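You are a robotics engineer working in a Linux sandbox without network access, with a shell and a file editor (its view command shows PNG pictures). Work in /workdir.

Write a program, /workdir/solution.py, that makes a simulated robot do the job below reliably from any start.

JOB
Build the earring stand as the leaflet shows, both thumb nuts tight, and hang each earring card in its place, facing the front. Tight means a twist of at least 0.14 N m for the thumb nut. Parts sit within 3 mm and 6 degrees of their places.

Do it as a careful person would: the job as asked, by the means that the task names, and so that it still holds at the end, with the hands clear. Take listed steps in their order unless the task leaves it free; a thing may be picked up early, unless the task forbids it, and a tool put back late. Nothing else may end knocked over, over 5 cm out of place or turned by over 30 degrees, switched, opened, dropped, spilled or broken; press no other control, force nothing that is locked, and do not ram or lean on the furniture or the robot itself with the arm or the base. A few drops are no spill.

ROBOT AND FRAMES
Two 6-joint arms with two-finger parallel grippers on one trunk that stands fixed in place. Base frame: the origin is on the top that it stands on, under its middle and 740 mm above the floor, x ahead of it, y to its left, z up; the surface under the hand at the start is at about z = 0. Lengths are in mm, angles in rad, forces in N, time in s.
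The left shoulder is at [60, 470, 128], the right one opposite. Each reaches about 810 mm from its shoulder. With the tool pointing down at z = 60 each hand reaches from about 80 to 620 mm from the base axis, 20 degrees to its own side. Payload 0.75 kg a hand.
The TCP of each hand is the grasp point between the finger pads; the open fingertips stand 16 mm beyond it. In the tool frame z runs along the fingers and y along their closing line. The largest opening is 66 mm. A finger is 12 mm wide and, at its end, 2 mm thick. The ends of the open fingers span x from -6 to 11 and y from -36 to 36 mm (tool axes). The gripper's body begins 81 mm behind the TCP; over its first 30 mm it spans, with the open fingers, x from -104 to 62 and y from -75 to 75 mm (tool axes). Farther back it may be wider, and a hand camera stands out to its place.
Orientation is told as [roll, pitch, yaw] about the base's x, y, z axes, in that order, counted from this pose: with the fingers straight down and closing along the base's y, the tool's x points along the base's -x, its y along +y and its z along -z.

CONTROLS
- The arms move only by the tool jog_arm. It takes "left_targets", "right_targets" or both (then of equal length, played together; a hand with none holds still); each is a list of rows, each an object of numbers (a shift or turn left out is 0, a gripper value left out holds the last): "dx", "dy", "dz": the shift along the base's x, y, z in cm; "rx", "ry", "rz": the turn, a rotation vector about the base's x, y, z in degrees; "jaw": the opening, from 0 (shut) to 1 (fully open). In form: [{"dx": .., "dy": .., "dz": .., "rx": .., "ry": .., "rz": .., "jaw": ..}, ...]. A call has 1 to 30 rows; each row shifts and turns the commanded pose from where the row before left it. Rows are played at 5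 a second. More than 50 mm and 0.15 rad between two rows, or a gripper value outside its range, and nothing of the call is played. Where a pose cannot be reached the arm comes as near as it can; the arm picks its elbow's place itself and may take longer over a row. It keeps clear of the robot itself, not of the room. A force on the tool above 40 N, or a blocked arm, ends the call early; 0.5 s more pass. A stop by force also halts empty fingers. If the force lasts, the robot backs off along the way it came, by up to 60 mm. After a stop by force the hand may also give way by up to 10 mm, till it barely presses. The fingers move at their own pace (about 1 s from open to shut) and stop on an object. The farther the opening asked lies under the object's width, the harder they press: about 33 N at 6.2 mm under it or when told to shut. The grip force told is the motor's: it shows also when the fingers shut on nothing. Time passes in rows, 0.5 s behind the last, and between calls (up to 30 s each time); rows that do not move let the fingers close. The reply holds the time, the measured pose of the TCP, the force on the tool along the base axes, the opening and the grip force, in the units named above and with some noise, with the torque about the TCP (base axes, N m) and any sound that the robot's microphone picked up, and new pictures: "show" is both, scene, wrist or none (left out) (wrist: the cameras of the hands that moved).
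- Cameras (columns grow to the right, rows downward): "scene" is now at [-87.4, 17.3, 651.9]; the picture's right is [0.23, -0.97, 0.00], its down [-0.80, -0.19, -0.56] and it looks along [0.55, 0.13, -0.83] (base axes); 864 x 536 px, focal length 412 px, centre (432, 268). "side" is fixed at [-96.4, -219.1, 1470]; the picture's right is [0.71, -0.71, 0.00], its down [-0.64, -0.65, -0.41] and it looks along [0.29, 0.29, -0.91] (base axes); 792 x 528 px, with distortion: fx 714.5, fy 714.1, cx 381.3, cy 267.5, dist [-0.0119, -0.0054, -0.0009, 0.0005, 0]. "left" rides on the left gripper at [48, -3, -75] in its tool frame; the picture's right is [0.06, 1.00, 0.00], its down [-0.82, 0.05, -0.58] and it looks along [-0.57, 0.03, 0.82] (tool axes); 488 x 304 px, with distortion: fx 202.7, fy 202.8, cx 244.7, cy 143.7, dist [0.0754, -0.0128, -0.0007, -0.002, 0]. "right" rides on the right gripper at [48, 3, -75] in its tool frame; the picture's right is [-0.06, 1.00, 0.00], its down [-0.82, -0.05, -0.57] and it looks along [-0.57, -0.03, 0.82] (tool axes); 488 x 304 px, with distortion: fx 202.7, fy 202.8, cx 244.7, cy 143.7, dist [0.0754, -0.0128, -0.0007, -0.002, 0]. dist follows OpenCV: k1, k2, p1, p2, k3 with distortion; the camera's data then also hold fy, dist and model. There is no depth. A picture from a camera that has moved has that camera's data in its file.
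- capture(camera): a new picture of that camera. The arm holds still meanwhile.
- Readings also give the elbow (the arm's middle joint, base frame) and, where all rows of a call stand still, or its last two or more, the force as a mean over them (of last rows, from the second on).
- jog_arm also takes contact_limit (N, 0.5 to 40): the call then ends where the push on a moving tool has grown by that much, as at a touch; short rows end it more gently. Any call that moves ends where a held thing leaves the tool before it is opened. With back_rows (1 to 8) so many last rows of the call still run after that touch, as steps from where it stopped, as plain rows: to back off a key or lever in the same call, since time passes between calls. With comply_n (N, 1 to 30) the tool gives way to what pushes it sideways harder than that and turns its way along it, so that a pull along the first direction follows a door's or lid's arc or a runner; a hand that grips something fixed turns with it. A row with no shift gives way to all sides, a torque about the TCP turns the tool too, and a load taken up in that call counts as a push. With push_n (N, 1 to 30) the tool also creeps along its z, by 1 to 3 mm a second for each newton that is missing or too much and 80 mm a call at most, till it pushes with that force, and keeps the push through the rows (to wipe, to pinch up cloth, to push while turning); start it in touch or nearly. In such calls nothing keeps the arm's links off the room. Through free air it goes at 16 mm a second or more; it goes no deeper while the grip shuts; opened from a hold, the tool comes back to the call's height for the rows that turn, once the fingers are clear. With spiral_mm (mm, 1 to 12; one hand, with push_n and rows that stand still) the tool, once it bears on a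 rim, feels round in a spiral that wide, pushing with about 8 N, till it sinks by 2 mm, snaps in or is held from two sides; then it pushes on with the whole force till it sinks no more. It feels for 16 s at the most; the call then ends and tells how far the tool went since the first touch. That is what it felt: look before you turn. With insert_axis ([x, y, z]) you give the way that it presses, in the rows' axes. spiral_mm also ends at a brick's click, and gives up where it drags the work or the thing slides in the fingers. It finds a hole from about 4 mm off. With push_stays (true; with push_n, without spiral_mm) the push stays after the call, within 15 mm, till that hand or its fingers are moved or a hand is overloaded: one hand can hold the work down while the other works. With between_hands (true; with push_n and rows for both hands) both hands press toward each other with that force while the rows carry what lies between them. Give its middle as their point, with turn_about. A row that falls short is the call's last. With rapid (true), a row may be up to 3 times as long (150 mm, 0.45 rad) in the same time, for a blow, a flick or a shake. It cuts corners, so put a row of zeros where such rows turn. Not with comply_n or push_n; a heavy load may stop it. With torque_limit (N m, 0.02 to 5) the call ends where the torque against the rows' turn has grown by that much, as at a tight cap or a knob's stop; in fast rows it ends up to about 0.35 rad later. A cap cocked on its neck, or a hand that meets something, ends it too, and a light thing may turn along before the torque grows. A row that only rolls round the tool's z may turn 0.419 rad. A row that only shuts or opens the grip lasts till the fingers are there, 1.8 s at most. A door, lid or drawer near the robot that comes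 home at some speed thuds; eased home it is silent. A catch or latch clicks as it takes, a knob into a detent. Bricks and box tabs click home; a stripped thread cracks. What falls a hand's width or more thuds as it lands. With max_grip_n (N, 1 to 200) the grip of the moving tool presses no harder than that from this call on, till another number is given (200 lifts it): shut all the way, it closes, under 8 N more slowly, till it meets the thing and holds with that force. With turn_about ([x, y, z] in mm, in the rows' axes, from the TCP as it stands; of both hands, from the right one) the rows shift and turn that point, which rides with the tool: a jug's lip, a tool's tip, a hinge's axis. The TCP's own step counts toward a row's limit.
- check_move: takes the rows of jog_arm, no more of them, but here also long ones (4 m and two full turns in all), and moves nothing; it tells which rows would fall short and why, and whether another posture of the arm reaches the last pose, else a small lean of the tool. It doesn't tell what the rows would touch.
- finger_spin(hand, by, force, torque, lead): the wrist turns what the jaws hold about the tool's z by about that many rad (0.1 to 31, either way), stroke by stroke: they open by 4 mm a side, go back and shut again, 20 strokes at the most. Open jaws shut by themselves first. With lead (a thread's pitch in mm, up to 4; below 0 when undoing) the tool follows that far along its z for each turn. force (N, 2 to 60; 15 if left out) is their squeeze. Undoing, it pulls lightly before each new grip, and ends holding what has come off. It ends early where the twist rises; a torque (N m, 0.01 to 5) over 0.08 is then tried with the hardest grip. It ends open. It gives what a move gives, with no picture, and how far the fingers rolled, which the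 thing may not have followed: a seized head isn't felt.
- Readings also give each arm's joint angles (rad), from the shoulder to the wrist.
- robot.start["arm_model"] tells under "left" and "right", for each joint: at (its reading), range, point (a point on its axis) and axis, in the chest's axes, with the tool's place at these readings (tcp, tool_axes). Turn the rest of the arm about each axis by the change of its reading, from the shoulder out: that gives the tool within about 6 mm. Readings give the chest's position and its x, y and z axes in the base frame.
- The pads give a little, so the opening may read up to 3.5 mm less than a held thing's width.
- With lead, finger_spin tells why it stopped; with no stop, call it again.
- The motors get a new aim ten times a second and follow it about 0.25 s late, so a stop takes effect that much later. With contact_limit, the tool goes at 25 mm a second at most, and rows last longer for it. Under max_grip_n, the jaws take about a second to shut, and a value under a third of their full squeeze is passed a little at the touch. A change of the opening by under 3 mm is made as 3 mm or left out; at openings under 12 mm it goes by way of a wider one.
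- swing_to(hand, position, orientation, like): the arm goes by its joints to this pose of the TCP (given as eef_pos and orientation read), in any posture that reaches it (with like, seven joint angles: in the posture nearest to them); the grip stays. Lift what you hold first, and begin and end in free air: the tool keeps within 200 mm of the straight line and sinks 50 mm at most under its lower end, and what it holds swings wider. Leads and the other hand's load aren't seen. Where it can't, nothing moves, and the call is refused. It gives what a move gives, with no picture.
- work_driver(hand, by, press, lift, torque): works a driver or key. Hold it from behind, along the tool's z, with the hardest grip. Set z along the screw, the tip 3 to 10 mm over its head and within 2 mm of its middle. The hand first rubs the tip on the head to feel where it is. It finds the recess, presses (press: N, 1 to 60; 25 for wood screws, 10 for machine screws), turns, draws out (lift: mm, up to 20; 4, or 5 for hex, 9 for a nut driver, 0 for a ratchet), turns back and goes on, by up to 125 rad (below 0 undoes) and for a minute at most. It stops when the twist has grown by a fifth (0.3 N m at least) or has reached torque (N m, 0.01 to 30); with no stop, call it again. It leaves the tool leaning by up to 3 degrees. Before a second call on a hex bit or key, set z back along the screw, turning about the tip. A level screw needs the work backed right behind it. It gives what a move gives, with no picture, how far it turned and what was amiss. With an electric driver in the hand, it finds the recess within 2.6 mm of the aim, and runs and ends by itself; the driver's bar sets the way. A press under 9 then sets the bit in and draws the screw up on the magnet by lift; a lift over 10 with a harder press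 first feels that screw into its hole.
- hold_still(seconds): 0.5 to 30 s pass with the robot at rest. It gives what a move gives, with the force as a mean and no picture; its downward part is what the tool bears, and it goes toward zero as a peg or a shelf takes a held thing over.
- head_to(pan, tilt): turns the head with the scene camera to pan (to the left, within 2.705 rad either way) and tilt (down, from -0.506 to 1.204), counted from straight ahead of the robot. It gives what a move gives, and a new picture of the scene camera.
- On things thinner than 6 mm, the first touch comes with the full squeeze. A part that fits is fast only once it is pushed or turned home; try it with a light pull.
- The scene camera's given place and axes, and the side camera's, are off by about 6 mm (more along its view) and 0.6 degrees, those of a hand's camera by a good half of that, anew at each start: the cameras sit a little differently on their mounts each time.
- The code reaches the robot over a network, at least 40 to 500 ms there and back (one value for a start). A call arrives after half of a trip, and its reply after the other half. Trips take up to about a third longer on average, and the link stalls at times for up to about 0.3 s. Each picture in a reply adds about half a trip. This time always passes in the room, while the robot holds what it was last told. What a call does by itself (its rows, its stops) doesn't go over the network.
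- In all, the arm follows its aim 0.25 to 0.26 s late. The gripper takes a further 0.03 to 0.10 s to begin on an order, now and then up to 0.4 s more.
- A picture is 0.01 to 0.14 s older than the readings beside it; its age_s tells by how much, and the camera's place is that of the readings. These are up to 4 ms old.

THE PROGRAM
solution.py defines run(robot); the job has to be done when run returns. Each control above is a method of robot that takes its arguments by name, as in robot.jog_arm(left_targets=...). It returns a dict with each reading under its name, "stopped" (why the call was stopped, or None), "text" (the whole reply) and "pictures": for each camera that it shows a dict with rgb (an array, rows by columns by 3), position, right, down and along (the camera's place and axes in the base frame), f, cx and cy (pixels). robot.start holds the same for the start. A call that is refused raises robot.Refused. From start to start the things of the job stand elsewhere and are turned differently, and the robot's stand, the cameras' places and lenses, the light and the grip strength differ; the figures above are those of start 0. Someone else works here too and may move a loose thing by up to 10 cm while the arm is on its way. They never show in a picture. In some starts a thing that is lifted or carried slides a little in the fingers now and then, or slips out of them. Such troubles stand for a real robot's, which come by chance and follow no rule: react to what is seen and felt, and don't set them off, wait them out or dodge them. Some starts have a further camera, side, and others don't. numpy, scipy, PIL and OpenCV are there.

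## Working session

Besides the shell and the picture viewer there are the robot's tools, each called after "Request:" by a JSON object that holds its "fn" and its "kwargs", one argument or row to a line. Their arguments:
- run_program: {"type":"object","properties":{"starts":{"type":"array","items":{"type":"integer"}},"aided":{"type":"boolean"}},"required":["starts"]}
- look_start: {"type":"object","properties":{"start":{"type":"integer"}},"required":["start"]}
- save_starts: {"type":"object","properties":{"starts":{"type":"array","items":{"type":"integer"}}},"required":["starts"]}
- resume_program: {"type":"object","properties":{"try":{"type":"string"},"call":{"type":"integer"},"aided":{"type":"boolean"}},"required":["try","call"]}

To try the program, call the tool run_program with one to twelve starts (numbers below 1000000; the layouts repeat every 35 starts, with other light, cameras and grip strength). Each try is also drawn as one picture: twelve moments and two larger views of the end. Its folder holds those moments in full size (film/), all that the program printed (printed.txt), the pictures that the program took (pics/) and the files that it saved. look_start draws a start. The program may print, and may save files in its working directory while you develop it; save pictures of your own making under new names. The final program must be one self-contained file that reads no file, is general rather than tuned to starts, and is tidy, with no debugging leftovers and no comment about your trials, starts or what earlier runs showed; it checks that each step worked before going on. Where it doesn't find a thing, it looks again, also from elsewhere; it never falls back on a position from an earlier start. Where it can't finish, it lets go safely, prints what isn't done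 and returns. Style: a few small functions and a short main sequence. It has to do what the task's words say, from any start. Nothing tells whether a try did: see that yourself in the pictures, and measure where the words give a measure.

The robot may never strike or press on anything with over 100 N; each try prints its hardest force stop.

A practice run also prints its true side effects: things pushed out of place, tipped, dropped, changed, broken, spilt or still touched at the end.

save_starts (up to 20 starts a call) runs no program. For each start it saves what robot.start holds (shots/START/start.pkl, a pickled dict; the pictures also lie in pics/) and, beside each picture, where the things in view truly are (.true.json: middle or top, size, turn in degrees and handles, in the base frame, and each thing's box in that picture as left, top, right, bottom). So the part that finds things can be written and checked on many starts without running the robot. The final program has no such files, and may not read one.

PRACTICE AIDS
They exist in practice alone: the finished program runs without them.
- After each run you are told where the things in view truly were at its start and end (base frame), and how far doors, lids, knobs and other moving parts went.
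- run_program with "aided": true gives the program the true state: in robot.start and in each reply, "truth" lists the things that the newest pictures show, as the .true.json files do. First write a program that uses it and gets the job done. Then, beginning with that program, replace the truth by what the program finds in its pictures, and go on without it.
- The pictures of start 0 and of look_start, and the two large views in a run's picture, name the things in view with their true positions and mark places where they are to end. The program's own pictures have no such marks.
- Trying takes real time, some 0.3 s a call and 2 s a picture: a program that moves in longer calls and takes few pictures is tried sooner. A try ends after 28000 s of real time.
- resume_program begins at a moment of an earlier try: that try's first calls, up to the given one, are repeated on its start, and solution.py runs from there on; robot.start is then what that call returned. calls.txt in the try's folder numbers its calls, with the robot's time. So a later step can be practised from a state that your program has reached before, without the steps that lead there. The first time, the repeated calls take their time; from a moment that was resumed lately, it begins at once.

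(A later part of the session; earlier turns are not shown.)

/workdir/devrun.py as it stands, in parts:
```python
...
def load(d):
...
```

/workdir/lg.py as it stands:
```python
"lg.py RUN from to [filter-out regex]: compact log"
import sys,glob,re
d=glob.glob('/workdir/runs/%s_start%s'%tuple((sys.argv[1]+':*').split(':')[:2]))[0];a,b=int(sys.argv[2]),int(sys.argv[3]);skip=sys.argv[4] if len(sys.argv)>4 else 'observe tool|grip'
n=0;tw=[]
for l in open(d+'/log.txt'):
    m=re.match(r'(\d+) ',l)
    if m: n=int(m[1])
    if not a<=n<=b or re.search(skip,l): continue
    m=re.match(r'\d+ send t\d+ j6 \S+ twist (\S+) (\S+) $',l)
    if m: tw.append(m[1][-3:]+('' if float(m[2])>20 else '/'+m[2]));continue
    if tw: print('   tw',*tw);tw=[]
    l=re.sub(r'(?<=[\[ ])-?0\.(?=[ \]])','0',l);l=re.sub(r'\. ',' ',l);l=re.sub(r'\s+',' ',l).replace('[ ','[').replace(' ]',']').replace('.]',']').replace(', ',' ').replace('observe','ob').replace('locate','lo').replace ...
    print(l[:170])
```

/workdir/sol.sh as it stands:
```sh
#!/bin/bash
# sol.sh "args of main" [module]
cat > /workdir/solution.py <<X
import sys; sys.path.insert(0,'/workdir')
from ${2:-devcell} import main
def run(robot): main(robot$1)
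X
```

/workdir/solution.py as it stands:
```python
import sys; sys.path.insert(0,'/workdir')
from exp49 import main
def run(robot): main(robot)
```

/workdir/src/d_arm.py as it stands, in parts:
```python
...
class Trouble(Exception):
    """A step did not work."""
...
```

```bash
cd /workdir && export OMP_NUM_THREADS=1 OPENBLAS_NUM_THREADS=1 && python3 - <<'E'
import pickle,numpy as np
for s in (84,86):
    print(s)
    for tag,L in pickle.load(open('runs/049_start%d/nutexp.pkl'%s,'rb')):
        print('%-22s'%(tag,),' '.join('%2d'%round(t*100) for t in L[:,0]),'| m %.3f w %.1f-%.1f'%(L[5:,0].mean(),L[:,1].min(),L[:,1].max()),'F',L[5:,2:5].mean(0).round(1),'d',(L[-1,6:]-L[0,6:]).round(1))
E
python3 lg.py 049:41 55 66
```

```text
84
('empty', 0, False)     3  3 -2  4 -3  3  1  5  4 -1  1  0  3  0  6 | m 0.022 w 32.0-32.0 F [ 0.4 -0.4  0.1] d [-0.2 -1.7  0.3]
('free', 4, False)      5  2  2  2  3  2 10  1  2  3  6  3  4  4  5 | m 0.041 w 20.8-20.8 F [-0.2  0.1 -0.2] d [-0.4 -0.9  0.2]
('free', 2, False)      3  4  2 -2  4  6  1  3  3 -1  3  4  4  5  2 | m 0.031 w 20.8-20.8 F [ 0.3 -0.3  0. ] d [0. 0. 0.]
('free', 0, False)      5  2 -1  3  2  5  5  4  6  3  6  5  5  4  4 | m 0.048 w 20.8-20.8 F [ 0.6 -1.7 -0. ] d [ 0.1 -0.7  0. ]
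('free', -2.5, False)   2  8 -2  5  4  6  3  6  0  2  5  7  4  6 10 | m 0.050 w 20.8-21.1 F [ 0.1 -1.  -0. ] d [ 0.3 -1.5 -0.2]
('free', 4, False)      4  3  2  1  2  1  3  3 -3  2 -1  7  4  5  2 | m 0.023 w 20.5-20.5 F [ 0.2  0.1 -0.1] d [-0.8  0.  -0.2]
('free', 2, False)      4  3  2  3  3  7  3  5 10  2  4  5  4  6  5 | m 0.052 w 21.1-21.1 F [ 0.3 -0.5  0.2] d [ 0.5 -0.5  0.2]
('free', 0, False)      4  0  2  2  3  3  5  5  1  2  2  5 10  5  7 | m 0.047 w 20.5-20.8 F [ 0.5 -1.1  0. ] d [ 0.6 -0.9 -0.3]
('free', -2.5, False)   5  3  5  6  7  5  5  6  0  2  8  4  6  7  3 | m 0.047 w 21.1-21.1 F [ 0.6 -0.6  0. ] d [ 0.8 -0.7  0.5]
('free', 0, True)       5  4  2  1  4  3  6  2  3  3  7  4  3  4  4 | m 0.040 w 20.5-20.5 F [-0.9  1.2  0.3] d [ 3.4 -0.2  0.1]
('first', 0, False)    11 11 16 20 19 20 17 19 19 10 15  8  6 11  7 | m 0.132 w 20.5-21.1 F [-0.7 -1.9 -0.2] d [ 2.  -0.3 -0.1]
('first', 0, False)    11 10  8  6 12 18 21 16 10 15 18 12 10  0 12 | m 0.132 w 20.5-21.1 F [-0.9 -1.6  0. ] d [2.5 0.7 0.4]
('tight', 4, False)    14  8  3  9 10 16 14 19 20 14  3  3  7 10 15 | m 0.120 w 19.8-21.1 F [ 0.8  0.1 -0.4] d [-1.4 -1.  -0. ]
('tight', 2, False)    11  9 11  7  5  8  7 14 19 19 14 14 14 11  5 | m 0.125 w 20.5-21.1 F [-0.5 -0.6 -0. ] d [ 0.4 -0.5  0.3]
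('tight', 0, False)    16 13 14 12  6  2  9 12 21 23 15 17  8 11  9 | m 0.127 w 20.5-21.1 F [-0.7 -1.3  0.2] d [ 2.5 -0.1  0.2]
('tight', -2.5, False) 20 14 14 13  9  4 13 14 20 19 13 20 17 12  3 | m 0.135 w 20.5-21.1 F [-0.7 -2.3 -0. ] d [2.3 0.3 0.1]
('tight', 4, False)    17 15 12 12  6  6  7  9 15 18 18 18 14  3  8 | m 0.115 w 20.5-21.1 F [ 0.5 -0.6  0. ] d [-0.5 -0.3  0.3]
('tight', 2, False)    19 17 12 13 12 10  4  9 14 19 20 18 19 14 14 | m 0.141 w 20.5-21.1 F [-0.4 -1.4 -0. ] d [1.1 0.1 0. ]
('tight', 0, False)    19 18 20 14 13 11  9  1 12 19 20 23 13 17 16 | m 0.141 w 20.5-21.1 F [-0.1 -1.3 -0.7] d [ 2.4  0.7 -0. ]
('tight', -2.5, False) 23 22 20 17 18 12 10 13  7  4 20 24 24 17  7 | m 0.138 w 20.5-21.1 F [-0.9 -2.5 -0.1] d [3.6 0.8 0. ]
('tight', 4, False)    16 18 16 19 17  5  6 13  8 15  5 -5 -2  3 21 | m 0.069 w 17.5-20.8 F [ 0.7 -0.1 -0.3] d [-0.6 -1.7  0. ]
('tight', 2, False)    18 21 18 15 12 16 11  9  4  8 15 18 17 16 12 | m 0.127 w 20.5-21.1 F [ 0.2 -0.9 -0.4] d [ 1.1 -0.4  0.1]
('tight', 0, False)    13 22 20 20 17 16 11 11  3  4 17 18 24 13 16 | m 0.133 w 20.5-21.1 F [-0.4 -1.6  0.1] d [ 3.4 -1.1  0.2]
('tight', -2.5, False) 13 20 24 19 14 11 11 13  8  3 11 24 16 25 22 | m 0.144 w 20.5-21.1 F [-1.1 -2.  -0.4] d [3.9 2.3 0.1]
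('tight', 0, True)     11 15 19 15 13 16 11  8  8  3 12 13 21 19 18 | m 0.129 w 20.5-21.1 F [-0.3  2.1 -0.4] d [ 3.4 -0.7 -0.1]
('tight', 0, True)      7 13 18 20 21 16 13 14  3  8 10 16 16 18 22 | m 0.136 w 20.5-21.1 F [-0.2  2.3 -0.2] d [ 3.6 -0.8 -0. ]
('empty', 0, False)     1  3  0 -1  3 -4  5  2 -1 -1 -2 -1  2 -3  0 | m -0.003 w 32.0-32.0 F [0.1 0.  0.7] d [ 0.3 -0.4  0.3]
('top', 15, 20)         6  6  8 17  8  6 10  5  8  8 | m 0.077 w 14.9-15.2 F [ -1.6   1.7 -20.3] d [ 1.4 -4.7  0.1]
('top', 15, 30)         1 -5  6  2 -3 -1  1 -5 -5  2 | m -0.014 w 14.9-17.2 F [ 0.4  0.9 -5.2] d [ 3.  -9.6  0.1]
('top', 17, 30)        -2  3 -5 -3 -7  3 -2 -1 -4  0 | m -0.007 w 17.2-19.1 F [ -2.1   2.7 -11.3] d [  2.9 -10.2  -0.2]
86
('empty', 0, False)     1  0  3  1  1  3  0  2  3  3 -1  3  8  1  0 | m 0.022 w 31.7-31.7 F [-0.3  0.9  0.1] d [-0.3 -0.5  0.8]
('free', 4, False)      3  6  3  4  1  6  7  6  5  7  7  4  1  2  6 | m 0.048 w 20.5-20.5 F [-0.7  1.1  0.3] d [-0.1 -0.   0. ]
('free', 2, False)      4  7  2  8  7  1  4  5  2  8  6  4  5  3  7 | m 0.046 w 20.9-20.9 F [ 0.1  0.  -0.5] d [-0.3  0.   0.3]
('free', 0, False)      5  2  4  0  3  6  8  8  9  4  2  5  7  5  0 | m 0.053 w 20.5-20.5 F [ 0.4 -1.1 -0.2] d [-1.9 -0.9  0.5]
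('free', -2.5, False)   0  3  4  7  9  4  4  5  6  7  5  7  6  3  8 | m 0.056 w 20.9-20.9 F [-0.4 -0.8 -0.9] d [-3.3 -0.7 -0.1]
('free', 4, False)      5  4  8  5  7  6  4  7  5  8  5  2  5  7  1 | m 0.051 w 20.2-20.5 F [ 0.7 -0.4  0.2] d [ 0.4 -0.7 -0.1]
('free', 2, False)      2  9  5  5  3  3  6  6  3  6  3  4  2  0  6 | m 0.037 w 20.9-20.9 F [ 0.9 -0.5  0.3] d [-0.5 -0.4 -0. ]
('free', 0, False)      5  3  4  4  5  1  6  4  7  4  2  9  4  4  2 | m 0.045 w 20.5-20.5 F [ 1.1 -1.4 -0.8] d [-1.4 -0.6  0.1]
('free', -2.5, False)   3  7  5  5  5  7  8  1  1  5  3  4  8  4  2 | m 0.043 w 20.9-20.9 F [ 0.5 -1.5 -1.2] d [-2.6 -1.1 -0.5]
('free', 0, True)       5  6  4  4  6  3  3  5  4  2  6  6  5  1  4 | m 0.038 w 20.5-20.5 F [-1.5  2.6  0.3] d [-3.6 -1.4  0.1]
('first', 0, False)    15 12 12 17 19 21 22 27 33 26 28 32 30 27 23 | m 0.269 w 20.5-20.9 F [ 0.2 -2.  -1.1] d [-1.8 -2.3 -0.1]
('first', 0, False)    19 28 32 28 25 27 20 19 18 12 18 22 35 33 34 | m 0.236 w 20.5-20.9 F [-1.  -0.6 -2. ] d [-2.1 -3.8 -0.1]
('tight', 4, False)    12 20 24 24 32 28 21 15  8 15 15 27  9 -9  0 | m 0.130 w 18.4-20.5 F [ 0.8 -0.4 -1.6] d [ 0.9  1.2 -0.5]
('tight', 2, False)    10 14 26 27 30 33 28 24 26 10 14 17 22 25 -6 | m 0.194 w 19.4-20.9 F [ 1.  -1.4 -0.2] d [0.9 0.8 0.2]
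('tight', 0, False)    19 10 12 17 31 34 28 26 27 18 23 10 10 19 26 | m 0.220 w 20.5-20.9 F [-0.3 -0.8 -0.4] d [-1.1 -1.   0.4]
('tight', -2.5, False) 18 17 13 14 24 32 37 34 28 23 27 23 17 11 21 | m 0.252 w 20.5-20.9 F [ 0.4 -3.  -0.4] d [-3.7 -1.1  0.2]
('tight', 4, False)     0  9 13 15 19 20 27 23 -1 12 10  7 17 21 17 | m 0.154 w 18.7-20.9 F [-0.3 -0.3  0.1] d [-0.6 -0.8  0.5]
('tight', 2, False)    20 16 13 11 14 26 34 37 32 29 28  7  6 15 17 | m 0.231 w 20.2-20.9 F [ 0.2 -1.3 -0.4] d [-1.1 -0.1  0.3]
('tight', 0, False)    22 18 17 13 15 11 20 34 35 30 24 17 16 12 11 | m 0.212 w 20.5-20.9 F [ 0.3 -1.7 -0.7] d [-2.5  0.6  0.3]
('tight', -2.5, False) 26 23 16 10 10 18 26 37 35 31 31 12  6 16 25 | m 0.237 w 20.2-20.9 F [ 0.9 -2.8 -0. ] d [-2.1 -0.8  0.5]
('tight', 4, False)    28 20 16 14  4 17 21 20 26 27 14 13  6 11 17 | m 0.172 w 19.4-20.9 F [ 0.3 -1.7 -0.3] d [-1.4  0.8  1.2]
('tight', 2, False)    29 24 20 18 16  9 17 21 33 33 32 28 31 10 12 | m 0.227 w 20.2-20.9 F [ 0.1 -1.1 -0.2] d [-0.6  1.4  0. ]
('tight', 0, False)    25 27 24 22 16 10 16 21 27 29 34 32 26 26 19 | m 0.241 w 20.5-20.9 F [ 0.1 -1.8 -0.5] d [-2.  -1.2  0.7]
('tight', -2.5, False) 34 28 26 21 21 16  9 15 26 34 38 32 28 26 24 | m 0.248 w 20.5-20.9 F [-0.1 -2.3  0. ] d [-3.7 -2.8  0.4]
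('tight', 0, True)     36 30 22 24 20 16 12  9 20 24 33 13 31 28 25 | m 0.213 w 20.5-20.9 F [-1.9  1.9  0.2] d [-5.6 -0.5  0.6]
('tight', 0, True)     33 17 32 29 18 19 12 15 14 27 29 34 32 20 27 | m 0.229 w 20.5-20.9 F [-0.9  1.1  0.6] d [-5.5 -0.4  0.5]
('empty', 0, False)     1 -1 -1  2  4  0  1  2  3  0  2  4  5  3  2 | m 0.022 w 31.7-31.7 F [-1.2  1.4  0.1] d [ 0.6 -0.4  1.5]
('top', 15, 20)         6 16  6 10 12 11 13 11 10 15 | m 0.120 w 15.5-15.8 F [  0.6  -5.5 -20.3] d [-1.9 -6.5  0.1]
('top', 15, 30)        22 24 26  9 10 10 10 13 19 19 | m 0.142 w 14.4-16.6 F [  4.2  -7.4 -30.4] d [  3.9 -10.1   0.5]
('top', 17, 30)        19 13 12 14 14  2  8  5 11 12 | m 0.076 w 17.6-18.0 F [ -1.5   2.3 -30.9] d [-2.1 -8.9  0. ]
55 t110 r5 [289 140 104] err [-0.2 0.1 0.5] [0 0 0.3] F [-0.3 -0.6 -0.6] w 24.2 
56 t116 r24 [310 -54 66] err [0.6 0.4 3.3] [-0.7 -0.1 0] F [-1.4 3.0 -0.4] w 40.3 
57 ob stand 0.00 [0 0 0] [0 0 0] 
57 ob tray 0.79 [0.9 2.7 -1] [0.2 -0.1 -0.1] 
57 lo nut table True 0.57/21 [-0.9 -0.3 -0.1 0 0 0] 
58 t118 r2 [302 -53 38] err [-0.7 0.2 -0.3] [0.5 0.6 0] F [-0.9 4.9 -0.5] w 40.3 
59 lo nut table True 0.64/24 [-0.3 1 -0.1 0 0 0] 
60 t120 r2 [303 -55 27] err [0.5 -1.5 3.9] [-0.2 0 0] F [1.1 -3.4 0.2] w 40.3 
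61 t121 r1 [303 -53 21] err [-0.1 0.7 -2.5] [0.2 0.1 0] F [2.9 -4.2 -0.4] w 40.3 
62 t122 r1 [303 -53 23] err [0 0.7 0.4] [0.2 0.1 0] F [-0.5 0.2 -1.3] w 40.3 
64 send t125 j6 7 twist -0.02 0.0 stopped in row 5 (left hand): the held thing left the tool; the commanded p 
Traceback (most recent call last): 
 File "/workdir/exp49.py" line 41 in main 
 c=Cell(watch(Rec(robot)));survey(c);nut_exp(c) 
 ~~~~~~~^^^ 
 File "/workdir/exp49.py" line 6 in nut_exp 
 nut,x=S[2][2:];take_nut(c,nut);start_nut(c,nut,x);arm=c.arm 
 ~~~~~~~~^^^^^^^ 
 File "/workdir/src/i_nuts.py" line 34 in take_nut 
 cell.go(raised(cell.world.where() 25)) 
 ~~~~~~~^^^^^^^^^^^^^^^^^^^^^^^^^^^^^^^^ 
 File "/workdir/src/f_cell.py" line 184 in go 
 self.play(poses[1:] speed **options) 
 ~~~~~~~~~^^^^^^^^^^^^^^^^^^^^^^^^^^^^^ 
 File "/workdir/src/f_cell.py" line 175 in play 
 self.arm.follow(self.arm.paced(path[1:] speed) **options) 
 ~~~~~~~~~~~~~~~^^^^^^^^^^^^^^^^^^^^^^^^^^^^^^^^^^^^^^^^^^^^ 
 File "/workdir/devcell.py" line 23 in follow 
 _follow(a,path,*b,**k) 
 ~~~~~~~^^^^^^^^^^^^^^^ 
 File "/workdir/src/d_arm.py" line 132 in follow 
 raise Trouble("a move was cut short: " + (self.reply["stopped"] or "out of reach")) 
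dev.Trouble: a move was cut short: stopped in row 5 (left hand): the held thing left the tool; the commanded pose is now the measured one 
 
```

```bash
cd /workdir
for f in runs/0[2-4]*/log.txt; do n=$(grep -c "Trouble.*left the tool" $f); [ $n -gt 0 ] && echo -n "$(echo $f | sed 's/runs.//;s/.log.txt//;s/_start/:/')x$n "; done; echo; grep -l "left the tool" runs/047*/printed.txt; ./sol.sh ""; python3 -c "import devcell"
```

```text
039:38x3 045:12x1 045:29x1 045:4x1 045:7x1 048:90x2 049:41x1 
runs/047_start78/printed.txt
runs/047_start80/printed.txt
```

```bash
cd /workdir && for f in runs/0[2-4]*/log.txt; do n=$(grep -c "left the to" $f); [ $n -gt 0 ] && echo -n "$(echo $f | sed 's/runs.//;s/.log.txt//;s/_start/:/') "; done; echo; ls -d runs/0[2-4]*_* | sed 's/.*start//' | sort -n | uniq -c | awk '{printf "%s(%s) ",$2,$1}'
```

```text
020:0 026:2 027:1 027:10 027:4 031:1 031:2 031:4 031:9 032:12 032:7 032:9 034:19 034:24 035:13 035:29 035:30 035:32 035:34 035:7 039:38 040:41 045:12 045:29 045:4 045:7 048:90 049:41 
0(6) 1(4) 2(3) 3(4) 4(3) 5(4) 6(2) 7(6) 8(3) 9(5) 10(3) 11(3) 12(6) 13(4) 14(1) 15(1) 16(4) 17(3) 18(3) 19(2) 20(2) 21(2) 22(2) 23(2) 24(1) 25(2) 26(1) 27(1) 28(1) 29(3) 30(2) 31(2) 32(2) 33(1) 34(2) 35(1) 36(1) 37(2) 38(2) 39(1) 40(1) 41(3) 42(1) 43(1) 44(1) 45(1) 46(1) 47(1) 48(1) 49(1) 50(1) 51(3) 52(1) 53(3) 54(1) 55(1) 56(1) 57(1) 58(1) 59(1) 60(1) 61(1) 62(1) 63(1) 64(1) 65(1) 66(1) 67(1) 68(1) 69(1) 70(1) 71(1) 72(1) 73(1) 74(1) 75(1) 76(1) 77(1) 78(1) 79(1) 80(1) 81(1) 82(1) 83(1) 84(2) 85(1) 86(2) 87(1) 88(1) 89(1) 90(1) 91(1) 92(1) 
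```

Request:
{"fn": "run_program", "kwargs": {
  "starts": [90,92,41,78,80,1,2,4,10,13,34,9],
  "aided": true
}}

```text
start 90: the program ran to its end; ended at 1588 s after 654 calls; force stops 0; side effects: none; picture: runs/050_start90/film.png
truly, at the start (base frame, mm): earring stand base middle [345.0, 184.0, 18.0], turned -86.0 degrees; stepped side middle [282.0, 501.0, 84.0], turned -78.0 degrees; stepped side middle [291.0, 462.0, 84.0], turned -78.0 degrees; card rail middle [306.0, 348.0, 32.0], turned 12.0 degrees; card rail middle [301.0, 374.0, 32.0], turned 12.0 degrees; card rail middle [295.0, 399.0, 32.0], turned 12.0 degrees; stall sign middle [290.0, 425.0, 45.0], turned 12.0 degrees; earring card middle [415.0, -37.0, 31.0], turned -94.0 degrees; earring card middle [363.0, 23.0, 31.0], turned -94.0 degrees; earring card middle [468.0, -96.0, 31.0], turned -94.0 degrees; earring card middle [356.0, -89.0, 31.0], turned -94.0 degrees; earring card middle [419.0, 19.0, 31.0], turned -94.0 degrees; earring card middle [471.0, -40.0, 31.0], turned -94.0 degrees; earring card middle [412.0, -92.0, 31.0], turned -94.0 degrees; earring card middle [359.0, -33.0, 31.0], turned -94.0 degrees; earring card middle [475.0, 16.0, 31.0], turned -94.0 degrees
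truly, at the end (base frame, mm): earring stand base middle [344.0, 184.0, 18.0], turned -88.0 degrees; stepped side middle [343.0, 269.0, 84.0], turned -88.0 degrees; stepped side middle [349.0, 99.0, 84.0], turned -87.0 degrees; card rail middle [320.0, 182.0, 74.0], turned 92.0 degrees; card rail middle [358.0, 184.0, 102.0], turned -88.0 degrees; card rail middle [396.0, 186.0, 130.0], turned -88.0 degrees; stall sign middle [422.0, 187.0, 171.0], turned -88.0 degrees; earring card middle [179.0, -23.0, 31.0], turned -93.0 degrees; earring card middle [358.0, 239.0, 21.0], turned -101.0 degrees; earring card middle [232.0, -80.0, 31.0], turned -93.0 degrees; earring card middle [120.0, -80.0, 31.0], turned -93.0 degrees; earring card middle [182.0, 33.0, 31.0], turned -94.0 degrees; earring card middle [235.0, -26.0, 31.0], turned -93.0 degrees; earring card middle [175.0, -80.0, 31.0], turned -93.0 degrees; earring card middle [121.0, -20.0, 31.0], turned -93.0 degrees; earring card middle [237.0, 26.0, 31.0], turned -94.0 degrees
['2: 5 (left hand): the held thing left the tool', '9: 15 (left hand): the held thing left the too', '9:the black lies where it cannot be gripped', '9:the black lies where it cannot be gripped', '9:the black lies where it cannot be gripped', '9:the black lies where it cannot be gripped', '9:the black lies where it cannot be gripped', 'FAILED 9@653', 'side 0.1/0 rail 1.2/0 sign 0.3/0 card 147.7/85']

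start 92: the program ran to its end; ended at 1366 s after 690 calls; force stops 0; side effects: none; picture: runs/050_start92/film.png
truly, at the start (base frame, mm): earring stand base middle [375.0, 192.0, 18.0], turned -97.0 degrees; stepped side middle [398.0, 501.0, 84.0], turned -89.0 degrees; stepped side middle [399.0, 461.0, 84.0], turned -89.0 degrees; card rail middle [392.0, 347.0, 32.0], turned 1.0 degrees; card rail middle [392.0, 373.0, 32.0], turned 1.0 degrees; card rail middle [391.0, 399.0, 32.0], turned 1.0 degrees; stall sign middle [391.0, 425.0, 45.0], turned 1.0 degrees; earring card middle [408.0, -33.0, 31.0], turned -94.0 degrees; earring card middle [356.0, 27.0, 31.0], turned -94.0 degrees; earring card middle [460.0, -93.0, 31.0], turned -94.0 degrees; earring card middle [348.0, -85.0, 31.0], turned -94.0 degrees; earring card middle [412.0, 23.0, 31.0], turned -94.0 degrees; earring card middle [464.0, -37.0, 31.0], turned -94.0 degrees; earring card middle [404.0, -89.0, 31.0], turned -94.0 degrees; earring card middle [352.0, -29.0, 31.0], turned -94.0 degrees; earring card middle [468.0, 19.0, 31.0], turned -94.0 degrees
truly, at the end (base frame, mm): earring stand base middle [372.0, 195.0, 18.0], turned -97.0 degrees; stepped side middle [385.0, 280.0, 84.0], turned -97.0 degrees; stepped side middle [364.0, 111.0, 84.0], turned -97.0 degrees; card rail middle [348.0, 198.0, 74.0], turned 83.0 degrees; card rail middle [386.0, 193.0, 102.0], turned -97.0 degrees; card rail middle [424.0, 189.0, 130.0], turned -97.0 degrees; stall sign middle [449.0, 186.0, 171.0], turned -97.0 degrees; earring card middle [354.0, 250.0, 61.0], turned -97.0 degrees; earring card middle [430.0, 242.0, 117.0], turned -97.0 degrees; earring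 card middle [341.0, 147.0, 61.0], turned -97.0 degrees; earring card middle [392.0, 246.0, 89.0], turned -97.0 degrees; earring card middle [386.0, 194.0, 89.0], turned -97.0 degrees; earring card middle [379.0, 142.0, 89.0], turned -97.0 degrees; earring card middle [417.0, 136.0, 117.0], turned -97.0 degrees; earring card middle [424.0, 189.0, 117.0], turned -97.0 degrees; earring card middle [348.0, 198.0, 61.0], turned -97.0 degrees
['DONE', 'side 1.1/0 rail 0.5/0 sign 0.7/0 card 1.8/2']

start 41: the program ran to its end; ended at 1624 s after 934 calls; force stops 0; side effects: none; picture: runs/050_start41/film.png
truly, at the start (base frame, mm): earring stand base middle [371.0, 186.0, 18.0], turned 4.0 degrees; stepped side middle [301.0, 486.0, 84.0], turned -99.0 degrees; stepped side middle [294.0, 447.0, 84.0], turned -99.0 degrees; card rail middle [268.0, 335.0, 32.0], turned -9.0 degrees; card rail middle [272.0, 361.0, 32.0], turned -9.0 degrees; card rail middle [276.0, 387.0, 32.0], turned -9.0 degrees; stall sign middle [280.0, 412.0, 45.0], turned -9.0 degrees; earring card middle [431.0, -12.0, 31.0], turned -92.0 degrees; earring card middle [377.0, 46.0, 31.0], turned -92.0 degrees; earring card middle [484.0, -71.0, 31.0], turned -92.0 degrees; earring card middle [372.0, -66.0, 31.0], turned -92.0 degrees; earring card middle [433.0, 43.0, 31.0], turned -92.0 degrees; earring card middle [487.0, -15.0, 31.0], turned -92.0 degrees; earring card middle [428.0, -68.0, 31.0], turned -92.0 degrees; earring card middle [375.0, -10.0, 31.0], turned -92.0 degrees; earring card middle [489.0, 41.0, 31.0], turned -92.0 degrees
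truly, at the end (base frame, mm): earring stand base middle [375.0, 197.0, 18.0], turned 6.0 degrees; stepped side middle [290.0, 190.0, 84.0], turned 6.0 degrees; stepped side middle [459.0, 208.0, 84.0], turned 6.0 degrees; card rail middle [378.0, 173.0, 74.0], turned -174.0 degrees; card rail middle [373.0, 211.0, 102.0], turned 6.0 degrees; card rail middle [370.0, 248.0, 130.0], turned 6.0 degrees; stall sign middle [366.0, 274.0, 171.0], turned 6.0 degrees; earring card middle [327.0, 167.0, 61.0], turned 6.0 degrees; earring card middle [318.0, 242.0, 117.0], turned 6.0 degrees; earring card middle [429.0, 178.0, 61.0], turned 6.0 degrees; earring card middle [322.0, 205.0, 89.0], turned 6.0 degrees; earring card middle [373.0, 210.0, 89.0], turned 6.0 degrees; earring card middle [426.0, 216.0, 89.0], turned 6.0 degrees; earring card middle [421.0, 254.0, 117.0], turned 6.0 degrees; earring card middle [369.0, 248.0, 117.0], turned 6.0 degrees; earring card middle [377.0, 173.0, 61.0], turned 6.0 degrees
['Not done: a thumb nut slips in the fingers before it is tight', 'DONE', 'side 0.3/0 rail 0.8/0 sign 1.0/0 card 1.2/1']

start 78: the program ran to its end; ended at 1313 s after 629 calls; force stops 0; side effects: none; picture: runs/050_start78/film.png
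truly, at the start (base frame, mm): earring stand base middle [341.0, 205.0, 18.0], turned -11.0 degrees; stepped side middle [423.0, 513.0, 84.0], turned -98.0 degrees; stepped side middle [418.0, 474.0, 84.0], turned -98.0 degrees; card rail middle [395.0, 362.0, 32.0], turned -8.0 degrees; card rail middle [398.0, 387.0, 32.0], turned -8.0 degrees; card rail middle [402.0, 413.0, 32.0], turned -8.0 degrees; stall sign middle [405.0, 439.0, 45.0], turned -8.0 degrees; earring card middle [414.0, -40.0, 31.0], turned -88.0 degrees; earring card middle [356.0, 14.0, 31.0], turned -88.0 degrees; earring card middle [472.0, -94.0, 31.0], turned -88.0 degrees; earring card middle [360.0, -98.0, 31.0], turned -88.0 degrees; earring card middle [412.0, 16.0, 31.0], turned -88.0 degrees; earring card middle [470.0, -38.0, 31.0], turned -88.0 degrees; earring card middle [416.0, -96.0, 31.0], turned -88.0 degrees; earring card middle [358.0, -42.0, 31.0], turned -88.0 degrees; earring card middle [468.0, 18.0, 31.0], turned -88.0 degrees
truly, at the end (base frame, mm): earring stand base middle [340.0, 211.0, 18.0], turned -10.0 degrees; stepped side middle [257.0, 227.0, 84.0], turned -10.0 degrees; stepped side middle [424.0, 198.0, 84.0], turned -10.0 degrees; card rail middle [336.0, 187.0, 74.0], turned -10.0 degrees; card rail middle [343.0, 224.0, 102.0], turned -10.0 degrees; card rail middle [349.0, 262.0, 130.0], turned -10.0 degrees; stall sign middle [354.0, 288.0, 171.0], turned -10.0 degrees; earring card middle [286.0, 196.0, 61.0], turned -10.0 degrees; earring card middle [298.0, 271.0, 117.0], turned -10.0 degrees; earring card middle [388.0, 178.0, 61.0], turned -10.0 degrees; earring card middle [292.0, 233.0, 89.0], turned -10.0 degrees; earring card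 middle [343.0, 224.0, 89.0], turned -10.0 degrees; earring card middle [393.0, 215.0, 89.0], turned -10.0 degrees; earring card middle [400.0, 253.0, 117.0], turned -10.0 degrees; earring card middle [350.0, 262.0, 117.0], turned -10.0 degrees; earring card middle [336.0, 187.0, 61.0], turned -10.0 degrees
['DONE', 'side 0.8/0 rail 1.0/0 sign 0.5/0 card 1.5/1']

start 80: the program ran to its end; ended at 1399 s after 694 calls; force stops 0; side effects: none; picture: runs/050_start80/film.png
truly, at the start (base frame, mm): earring stand base middle [353.0, 189.0, 18.0], turned -169.0 degrees; stepped side middle [287.0, 510.0, 84.0], turned -83.0 degrees; stepped side middle [292.0, 470.0, 84.0], turned -83.0 degrees; card rail middle [299.0, 356.0, 32.0], turned 7.0 degrees; card rail middle [296.0, 382.0, 32.0], turned 7.0 degrees; card rail middle [292.0, 407.0, 32.0], turned 7.0 degrees; stall sign middle [289.0, 433.0, 45.0], turned 7.0 degrees; earring card middle [411.0, -39.0, 31.0], turned -96.0 degrees; earring card middle [361.0, 23.0, 31.0], turned -96.0 degrees; earring card middle [461.0, -100.0, 31.0], turned -96.0 degrees; earring card middle [350.0, -89.0, 31.0], turned -96.0 degrees; earring card middle [416.0, 17.0, 31.0], turned -96.0 degrees; earring card middle [467.0, -44.0, 31.0], turned -96.0 degrees; earring card middle [405.0, -94.0, 31.0], turned -96.0 degrees; earring card middle [355.0, -33.0, 31.0], turned -96.0 degrees; earring card middle [472.0, 12.0, 31.0], turned -96.0 degrees
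truly, at the end (base frame, mm): earring stand base middle [355.0, 191.0, 18.0], turned -171.0 degrees; stepped side middle [440.0, 202.0, 84.0], turned -171.0 degrees; stepped side middle [272.0, 175.0, 84.0], turned -171.0 degrees; card rail middle [352.0, 214.0, 74.0], turned 9.0 degrees; card rail middle [358.0, 177.0, 102.0], turned 9.0 degrees; card rail middle [364.0, 139.0, 130.0], turned 9.0 degrees; stall sign middle [368.0, 114.0, 171.0], turned 9.0 degrees; earring card middle [403.0, 223.0, 61.0], turned -171.0 degrees; earring card middle [414.0, 148.0, 117.0], turned -171.0 degrees; earring card middle [299.0, 206.0, 61.0], turned -171.0 degrees; earring card middle [408.0, 185.0, 89.0], turned -171.0 degrees; earring card middle [358.0, 177.0, 89.0], turned -171.0 degrees; earring card middle [305.0, 169.0, 89.0], turned -171.0 degrees; earring card middle [313.0, 132.0, 117.0], turned -171.0 degrees; earring card middle [363.0, 140.0, 117.0], turned -171.0 degrees; earring card middle [351.0, 214.0, 61.0], turned -171.0 degrees
['22:the pink card is not where it was', 'DONE', 'side 1.0/0 rail 1.1/0 sign 0.8/0 card 1.3/2']

start 1: the program ran to its end; ended at 1463 s after 761 calls; force stops 0; side effects: none; picture: runs/050_start1/film.png
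truly, at the start (base frame, mm): earring stand base middle [415.0, 194.0, 18.0], turned -87.0 degrees; stepped side middle [405.0, 494.0, 84.0], turned -88.0 degrees; stepped side middle [406.0, 454.0, 84.0], turned -88.0 degrees; card rail middle [403.0, 340.0, 32.0], turned 2.0 degrees; card rail middle [402.0, 366.0, 32.0], turned 2.0 degrees; card rail middle [401.0, 392.0, 32.0], turned 2.0 degrees; stall sign middle [400.0, 418.0, 45.0], turned 2.0 degrees; earring card middle [418.0, -23.0, 31.0], turned -81.0 degrees; earring card middle [354.0, 23.0, 31.0], turned -81.0 degrees; earring card middle [482.0, -70.0, 31.0], turned -81.0 degrees; earring card middle [371.0, -87.0, 31.0], turned -81.0 degrees; earring card middle [409.0, 32.0, 31.0], turned -81.0 degrees; earring card middle [473.0, -15.0, 31.0], turned -81.0 degrees; earring card middle [426.0, -79.0, 31.0], turned -81.0 degrees; earring card middle [362.0, -32.0, 31.0], turned -81.0 degrees; earring card middle [465.0, 40.0, 31.0], turned -81.0 degrees
truly, at the end (base frame, mm): earring stand base middle [414.0, 193.0, 18.0], turned -88.0 degrees; stepped side middle [411.0, 278.0, 84.0], turned -87.0 degrees; stepped side middle [419.0, 109.0, 84.0], turned -88.0 degrees; card rail middle [390.0, 192.0, 74.0], turned -87.0 degrees; card rail middle [427.0, 194.0, 102.0], turned -87.0 degrees; card rail middle [465.0, 196.0, 130.0], turned -87.0 degrees; stall sign middle [491.0, 197.0, 171.0], turned -87.0 degrees; earring card middle [387.0, 244.0, 61.0], turned -87.0 degrees; earring card middle [462.0, 247.0, 117.0], turned -87.0 degrees; earring card middle [392.0, 141.0, 61.0], turned -87.0 degrees; earring card middle [424.0, 247.0, 89.0], turned -87.0 degrees; earring card middle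 [427.0, 194.0, 89.0], turned -87.0 degrees; earring card middle [429.0, 143.0, 89.0], turned -87.0 degrees; earring card middle [467.0, 145.0, 117.0], turned -87.0 degrees; earring card middle [465.0, 196.0, 117.0], turned -87.0 degrees; earring card middle [389.0, 192.0, 61.0], turned -87.0 degrees
['DONE', 'side 2.0/0 rail 1.5/0 sign 1.6/0 card 2.3/2']

start 2: the program ran to its end; ended at 1740 s after 813 calls; force stops 0; side effects: none; picture: runs/050_start2/film.png
truly, at the start (base frame, mm): earring stand base middle [225.0, 195.0, 18.0], turned -177.0 degrees; stepped side middle [381.0, 511.0, 84.0], turned -94.0 degrees; stepped side middle [379.0, 471.0, 84.0], turned -94.0 degrees; card rail middle [364.0, 358.0, 32.0], turned -4.0 degrees; card rail middle [365.0, 384.0, 32.0], turned -4.0 degrees; card rail middle [367.0, 410.0, 32.0], turned -4.0 degrees; stall sign middle [369.0, 435.0, 45.0], turned -4.0 degrees; earring card middle [436.0, 23.0, 31.0], turned -92.0 degrees; earring card middle [381.0, 80.0, 31.0], turned -92.0 degrees; earring card middle [490.0, -35.0, 31.0], turned -92.0 degrees; earring card middle [378.0, -32.0, 31.0], turned -92.0 degrees; earring card middle [437.0, 79.0, 31.0], turned -92.0 degrees; earring card middle [492.0, 21.0, 31.0], turned -92.0 degrees; earring card middle [434.0, -33.0, 31.0], turned -92.0 degrees; earring card middle [380.0, 24.0, 31.0], turned -92.0 degrees; earring card middle [493.0, 77.0, 31.0], turned -92.0 degrees
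truly, at the end (base frame, mm): earring stand base middle [222.0, 202.0, 18.0], turned -178.0 degrees; stepped side middle [308.0, 203.0, 84.0], turned -178.0 degrees; stepped side middle [137.0, 197.0, 84.0], turned -178.0 degrees; card rail middle [222.0, 226.0, 74.0], turned 2.0 degrees; card rail middle [223.0, 189.0, 102.0], turned 2.0 degrees; card rail middle [224.0, 151.0, 130.0], turned 2.0 degrees; stall sign middle [226.0, 124.0, 171.0], turned 2.0 degrees; earring card middle [274.0, 229.0, 61.0], turned -178.0 degrees; earring card middle [278.0, 153.0, 117.0], turned -178.0 degrees; earring card middle [169.0, 225.0, 61.0], turned -178.0 degrees; earring card middle [275.0, 191.0, 89.0], turned -178.0 degrees; earring card middle [223.0, 189.0, 89.0], turned -178.0 degrees; earring card middle [172.0, 187.0, 89.0], turned -178.0 degrees; earring card middle [172.0, 149.0, 117.0], turned -178.0 degrees; earring card middle [225.0, 151.0, 117.0], turned -178.0 degrees; earring card middle [220.0, 227.0, 61.0], turned -178.0 degrees
['11:the black card does not go onto its rail', '15:the teal is not between the fingers', '22: 11 (left hand): the held thing left the too', 'DONE', 'side 1.0/0 rail 1.1/0 sign 1.3/0 card 2.3/1']

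start 4: the program ran to its end; ended at 1356 s after 640 calls; force stops 0; side effects: none; picture: runs/050_start4/film.png
truly, at the start (base frame, mm): earring stand base middle [404.0, 213.0, 18.0], turned -92.0 degrees; stepped side middle [360.0, 515.0, 84.0], turned -89.0 degrees; stepped side middle [361.0, 475.0, 84.0], turned -89.0 degrees; card rail middle [355.0, 361.0, 32.0], turned 1.0 degrees; card rail middle [355.0, 387.0, 32.0], turned 1.0 degrees; card rail middle [354.0, 413.0, 32.0], turned 1.0 degrees; stall sign middle [354.0, 439.0, 45.0], turned 1.0 degrees; earring card middle [435.0, -19.0, 31.0], turned -93.0 degrees; earring card middle [382.0, 39.0, 31.0], turned -93.0 degrees; earring card middle [489.0, -78.0, 31.0], turned -93.0 degrees; earring card middle [377.0, -73.0, 31.0], turned -93.0 degrees; earring card middle [438.0, 36.0, 31.0], turned -93.0 degrees; earring card middle [491.0, -22.0, 31.0], turned -93.0 degrees; earring card middle [433.0, -75.0, 31.0], turned -93.0 degrees; earring card middle [379.0, -17.0, 31.0], turned -93.0 degrees; earring card middle [494.0, 34.0, 31.0], turned -93.0 degrees
truly, at the end (base frame, mm): earring stand base middle [394.0, 218.0, 18.0], turned -93.0 degrees; stepped side middle [399.0, 303.0, 84.0], turned -93.0 degrees; stepped side middle [391.0, 134.0, 84.0], turned -93.0 degrees; card rail middle [369.0, 220.0, 74.0], turned 87.0 degrees; card rail middle [407.0, 218.0, 102.0], turned -93.0 degrees; card rail middle [445.0, 216.0, 130.0], turned -93.0 degrees; stall sign middle [471.0, 215.0, 171.0], turned -93.0 degrees; earring card middle [371.0, 272.0, 61.0], turned -93.0 degrees; earring card middle [447.0, 268.0, 117.0], turned -93.0 degrees; earring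 card middle [366.0, 168.0, 61.0], turned -93.0 degrees; earring card middle [409.0, 271.0, 89.0], turned -93.0 degrees; earring card middle [406.0, 218.0, 89.0], turned -93.0 degrees; earring card middle [404.0, 167.0, 89.0], turned -93.0 degrees; earring card middle [442.0, 163.0, 117.0], turned -93.0 degrees; earring card middle [444.0, 216.0, 117.0], turned -93.0 degrees; earring card middle [368.0, 219.0, 61.0], turned -93.0 degrees
['DONE', 'side 1.5/0 rail 1.3/0 sign 1.4/0 card 2.1/2']

start 10: the program ran to its end; ended at 1458 s after 680 calls; force stops 0; side effects: none; picture: runs/050_start10/film.png
truly, at the start (base frame, mm): earring stand base middle [353.0, 189.0, 18.0], turned -169.0 degrees; stepped side middle [287.0, 510.0, 84.0], turned -83.0 degrees; stepped side middle [292.0, 470.0, 84.0], turned -83.0 degrees; card rail middle [299.0, 356.0, 32.0], turned 7.0 degrees; card rail middle [296.0, 382.0, 32.0], turned 7.0 degrees; card rail middle [292.0, 407.0, 32.0], turned 7.0 degrees; stall sign middle [289.0, 433.0, 45.0], turned 7.0 degrees; earring card middle [411.0, -39.0, 31.0], turned -96.0 degrees; earring card middle [361.0, 22.0, 31.0], turned -96.0 degrees; earring card middle [461.0, -100.0, 31.0], turned -96.0 degrees; earring card middle [350.0, -89.0, 31.0], turned -96.0 degrees; earring card middle [416.0, 17.0, 31.0], turned -96.0 degrees; earring card middle [467.0, -44.0, 31.0], turned -96.0 degrees; earring card middle [405.0, -95.0, 31.0], turned -96.0 degrees; earring card middle [355.0, -33.0, 31.0], turned -96.0 degrees; earring card middle [472.0, 11.0, 31.0], turned -96.0 degrees
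truly, at the end (base frame, mm): earring stand base middle [349.0, 190.0, 18.0], turned -167.0 degrees; stepped side middle [432.0, 208.0, 84.0], turned -167.0 degrees; stepped side middle [266.0, 168.0, 84.0], turned -167.0 degrees; card rail middle [343.0, 214.0, 74.0], turned 14.0 degrees; card rail middle [352.0, 177.0, 102.0], turned 14.0 degrees; card rail middle [361.0, 140.0, 130.0], turned 14.0 degrees; stall sign middle [367.0, 114.0, 171.0], turned 13.0 degrees; earring card middle [394.0, 227.0, 61.0], turned -166.0 degrees; earring card middle [412.0, 153.0, 117.0], turned -166.0 degrees; earring card middle [294.0, 202.0, 61.0], turned -166.0 degrees; earring card middle [402.0, 190.0, 89.0], turned -166.0 degrees; earring card middle [353.0, 177.0, 89.0], turned -166.0 degrees; earring card middle [301.0, 165.0, 89.0], turned -166.0 degrees; earring card middle [311.0, 128.0, 117.0], turned -166.0 degrees; earring card middle [361.0, 140.0, 117.0], turned -166.0 degrees; earring card middle [343.0, 214.0, 61.0], turned -166.0 degrees
['3: 5 (left hand): the held thing left the tool', 'DONE', 'side 1.1/0 rail 0.9/0 sign 0.5/0 card 1.7/1']

start 13: the program ran to its end; ended at 1229 s after 613 calls; force stops 0; side effects: none; picture: runs/050_start13/film.png
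truly, at the start (base frame, mm): earring stand base middle [190.0, 166.0, 18.0], turned 101.0 degrees; stepped side middle [380.0, 512.0, 84.0], turned -81.0 degrees; stepped side middle [386.0, 472.0, 84.0], turned -81.0 degrees; card rail middle [395.0, 358.0, 32.0], turned 9.0 degrees; card rail middle [391.0, 384.0, 32.0], turned 9.0 degrees; card rail middle [387.0, 410.0, 32.0], turned 9.0 degrees; stall sign middle [383.0, 435.0, 45.0], turned 9.0 degrees; earring card middle [414.0, 57.0, 31.0], turned -101.0 degrees; earring card middle [370.0, 123.0, 31.0], turned -101.0 degrees; earring card middle [458.0, -9.0, 31.0], turned -101.0 degrees; earring card middle [348.0, 13.0, 31.0], turned -101.0 degrees; earring card middle [425.0, 112.0, 31.0], turned -101.0 degrees; earring card middle [469.0, 46.0, 31.0], turned -101.0 degrees; earring card middle [403.0, 2.0, 31.0], turned -101.0 degrees; earring card middle [359.0, 68.0, 31.0], turned -101.0 degrees; earring card middle [480.0, 101.0, 31.0], turned -101.0 degrees
truly, at the end (base frame, mm): earring stand base middle [183.0, 178.0, 18.0], turned 104.0 degrees; stepped side middle [202.0, 95.0, 84.0], turned 104.0 degrees; stepped side middle [160.0, 260.0, 84.0], turned 104.0 degrees; card rail middle [207.0, 184.0, 74.0], turned -76.0 degrees; card rail middle [170.0, 174.0, 102.0], turned -76.0 degrees; card rail middle [132.0, 165.0, 130.0], turned -76.0 degrees; stall sign middle [108.0, 158.0, 171.0], turned -75.0 degrees; earring card middle [220.0, 134.0, 61.0], turned 104.0 degrees; earring card middle [146.0, 114.0, 117.0], turned 104.0 degrees; earring card middle [194.0, 235.0, 61.0], turned 104.0 degrees; earring card middle [183.0, 124.0, 89.0], turned 104.0 degrees; earring card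 middle [170.0, 175.0, 89.0], turned 104.0 degrees; earring card middle [157.0, 225.0, 89.0], turned 104.0 degrees; earring card middle [120.0, 215.0, 117.0], turned 104.0 degrees; earring card middle [133.0, 165.0, 117.0], turned 104.0 degrees; earring card middle [207.0, 184.0, 61.0], turned 104.0 degrees
['DONE', 'side 0.5/0 rail 0.8/0 sign 1.3/0 card 1.2/1']

start 34: the program ran to its end; ended at 1622 s after 777 calls; force stops 0; side effects: none; picture: runs/050_start34/film.png
truly, at the start (base frame, mm): earring stand base middle [197.0, 148.0, 18.0], turned 83.0 degrees; stepped side middle [416.0, 504.0, 84.0], turned -89.0 degrees; stepped side middle [417.0, 464.0, 84.0], turned -89.0 degrees; card rail middle [412.0, 350.0, 32.0], turned 1.0 degrees; card rail middle [411.0, 376.0, 32.0], turned 1.0 degrees; card rail middle [411.0, 402.0, 32.0], turned 1.0 degrees; stall sign middle [410.0, 428.0, 45.0], turned 1.0 degrees; earring card middle [430.0, 12.0, 31.0], turned -89.0 degrees; earring card middle [373.0, 67.0, 31.0], turned -89.0 degrees; earring card middle [487.0, -43.0, 31.0], turned -89.0 degrees; earring card middle [375.0, -45.0, 31.0], turned -89.0 degrees; earring card middle [429.0, 68.0, 31.0], turned -89.0 degrees; earring card middle [486.0, 13.0, 31.0], turned -89.0 degrees; earring card middle [431.0, -44.0, 31.0], turned -89.0 degrees; earring card middle [374.0, 11.0, 31.0], turned -89.0 degrees; earring card middle [485.0, 69.0, 31.0], turned -89.0 degrees
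truly, at the end (base frame, mm): earring stand base middle [192.0, 156.0, 18.0], turned 82.0 degrees; stepped side middle [179.0, 72.0, 84.0], turned 82.0 degrees; stepped side middle [201.0, 240.0, 84.0], turned 82.0 degrees; card rail middle [216.0, 153.0, 74.0], turned -98.0 degrees; card rail middle [178.0, 158.0, 102.0], turned -98.0 degrees; card rail middle [141.0, 163.0, 130.0], turned -98.0 degrees; stall sign middle [115.0, 167.0, 171.0], turned -98.0 degrees; earring card middle [209.0, 102.0, 61.0], turned 82.0 degrees; earring card middle [134.0, 112.0, 117.0], turned 82.0 degrees; earring card middle [223.0, 205.0, 61.0], turned 82.0 degrees; earring card middle [172.0, 107.0, 89.0], turned 82.0 degrees; earring card middle [178.0, 157.0, 89.0], turned 82.0 degrees; earring card middle [185.0, 208.0, 89.0], turned 82.0 degrees; earring card middle [148.0, 214.0, 117.0], turned 82.0 degrees; earring card middle [141.0, 163.0, 117.0], turned 82.0 degrees; earring card middle [216.0, 153.0, 61.0], turned 82.0 degrees
['2:a nut is not where it was', '22: 29 (left hand): the held thing left the too', 'DONE', 'side 1.0/0 rail 0.5/0 sign 0.3/0 card 1.6/1']

start 9: the program ran to its end; ended at 1233 s after 614 calls; force stops 0; side effects: none; picture: runs/050_start9/film.png
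truly, at the start (base frame, mm): earring stand base middle [375.0, 185.0, 18.0], turned -89.0 degrees; stepped side middle [416.0, 496.0, 84.0], turned -92.0 degrees; stepped side middle [414.0, 456.0, 84.0], turned -92.0 degrees; card rail middle [403.0, 342.0, 32.0], turned -2.0 degrees; card rail middle [404.0, 368.0, 32.0], turned -2.0 degrees; card rail middle [405.0, 394.0, 32.0], turned -2.0 degrees; stall sign middle [405.0, 420.0, 45.0], turned -2.0 degrees; earring card middle [434.0, -33.0, 31.0], turned -85.0 degrees; earring card middle [374.0, 18.0, 31.0], turned -85.0 degrees; earring card middle [494.0, -85.0, 31.0], turned -85.0 degrees; earring card middle [383.0, -94.0, 31.0], turned -85.0 degrees; earring card middle [429.0, 22.0, 31.0], turned -85.0 degrees; earring card middle [490.0, -29.0, 31.0], turned -85.0 degrees; earring card middle [439.0, -89.0, 31.0], turned -85.0 degrees; earring card middle [378.0, -38.0, 31.0], turned -85.0 degrees; earring card middle [485.0, 27.0, 31.0], turned -85.0 degrees
truly, at the end (base frame, mm): earring stand base middle [373.0, 186.0, 18.0], turned -90.0 degrees; stepped side middle [375.0, 271.0, 84.0], turned -90.0 degrees; stepped side middle [375.0, 101.0, 84.0], turned -89.0 degrees; card rail middle [349.0, 186.0, 74.0], turned 90.0 degrees; card rail middle [387.0, 186.0, 102.0], turned -90.0 degrees; card rail middle [425.0, 186.0, 130.0], turned -90.0 degrees; stall sign middle [451.0, 187.0, 171.0], turned -90.0 degrees; earring card middle [348.0, 238.0, 61.0], turned -90.0 degrees; earring card middle [425.0, 238.0, 117.0], turned -90.0 degrees; earring card middle [349.0, 135.0, 61.0], turned -90.0 degrees; earring card middle [386.0, 238.0, 89.0], turned -90.0 degrees; earring card middle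 [386.0, 186.0, 89.0], turned -90.0 degrees; earring card middle [387.0, 135.0, 89.0], turned -90.0 degrees; earring card middle [425.0, 135.0, 117.0], turned -90.0 degrees; earring card middle [425.0, 186.0, 117.0], turned -90.0 degrees; earring card middle [349.0, 185.0, 61.0], turned -90.0 degrees
['DONE', 'side 0.0/0 rail 0.0/0 sign 1.0/0 card 1.1/2']
```

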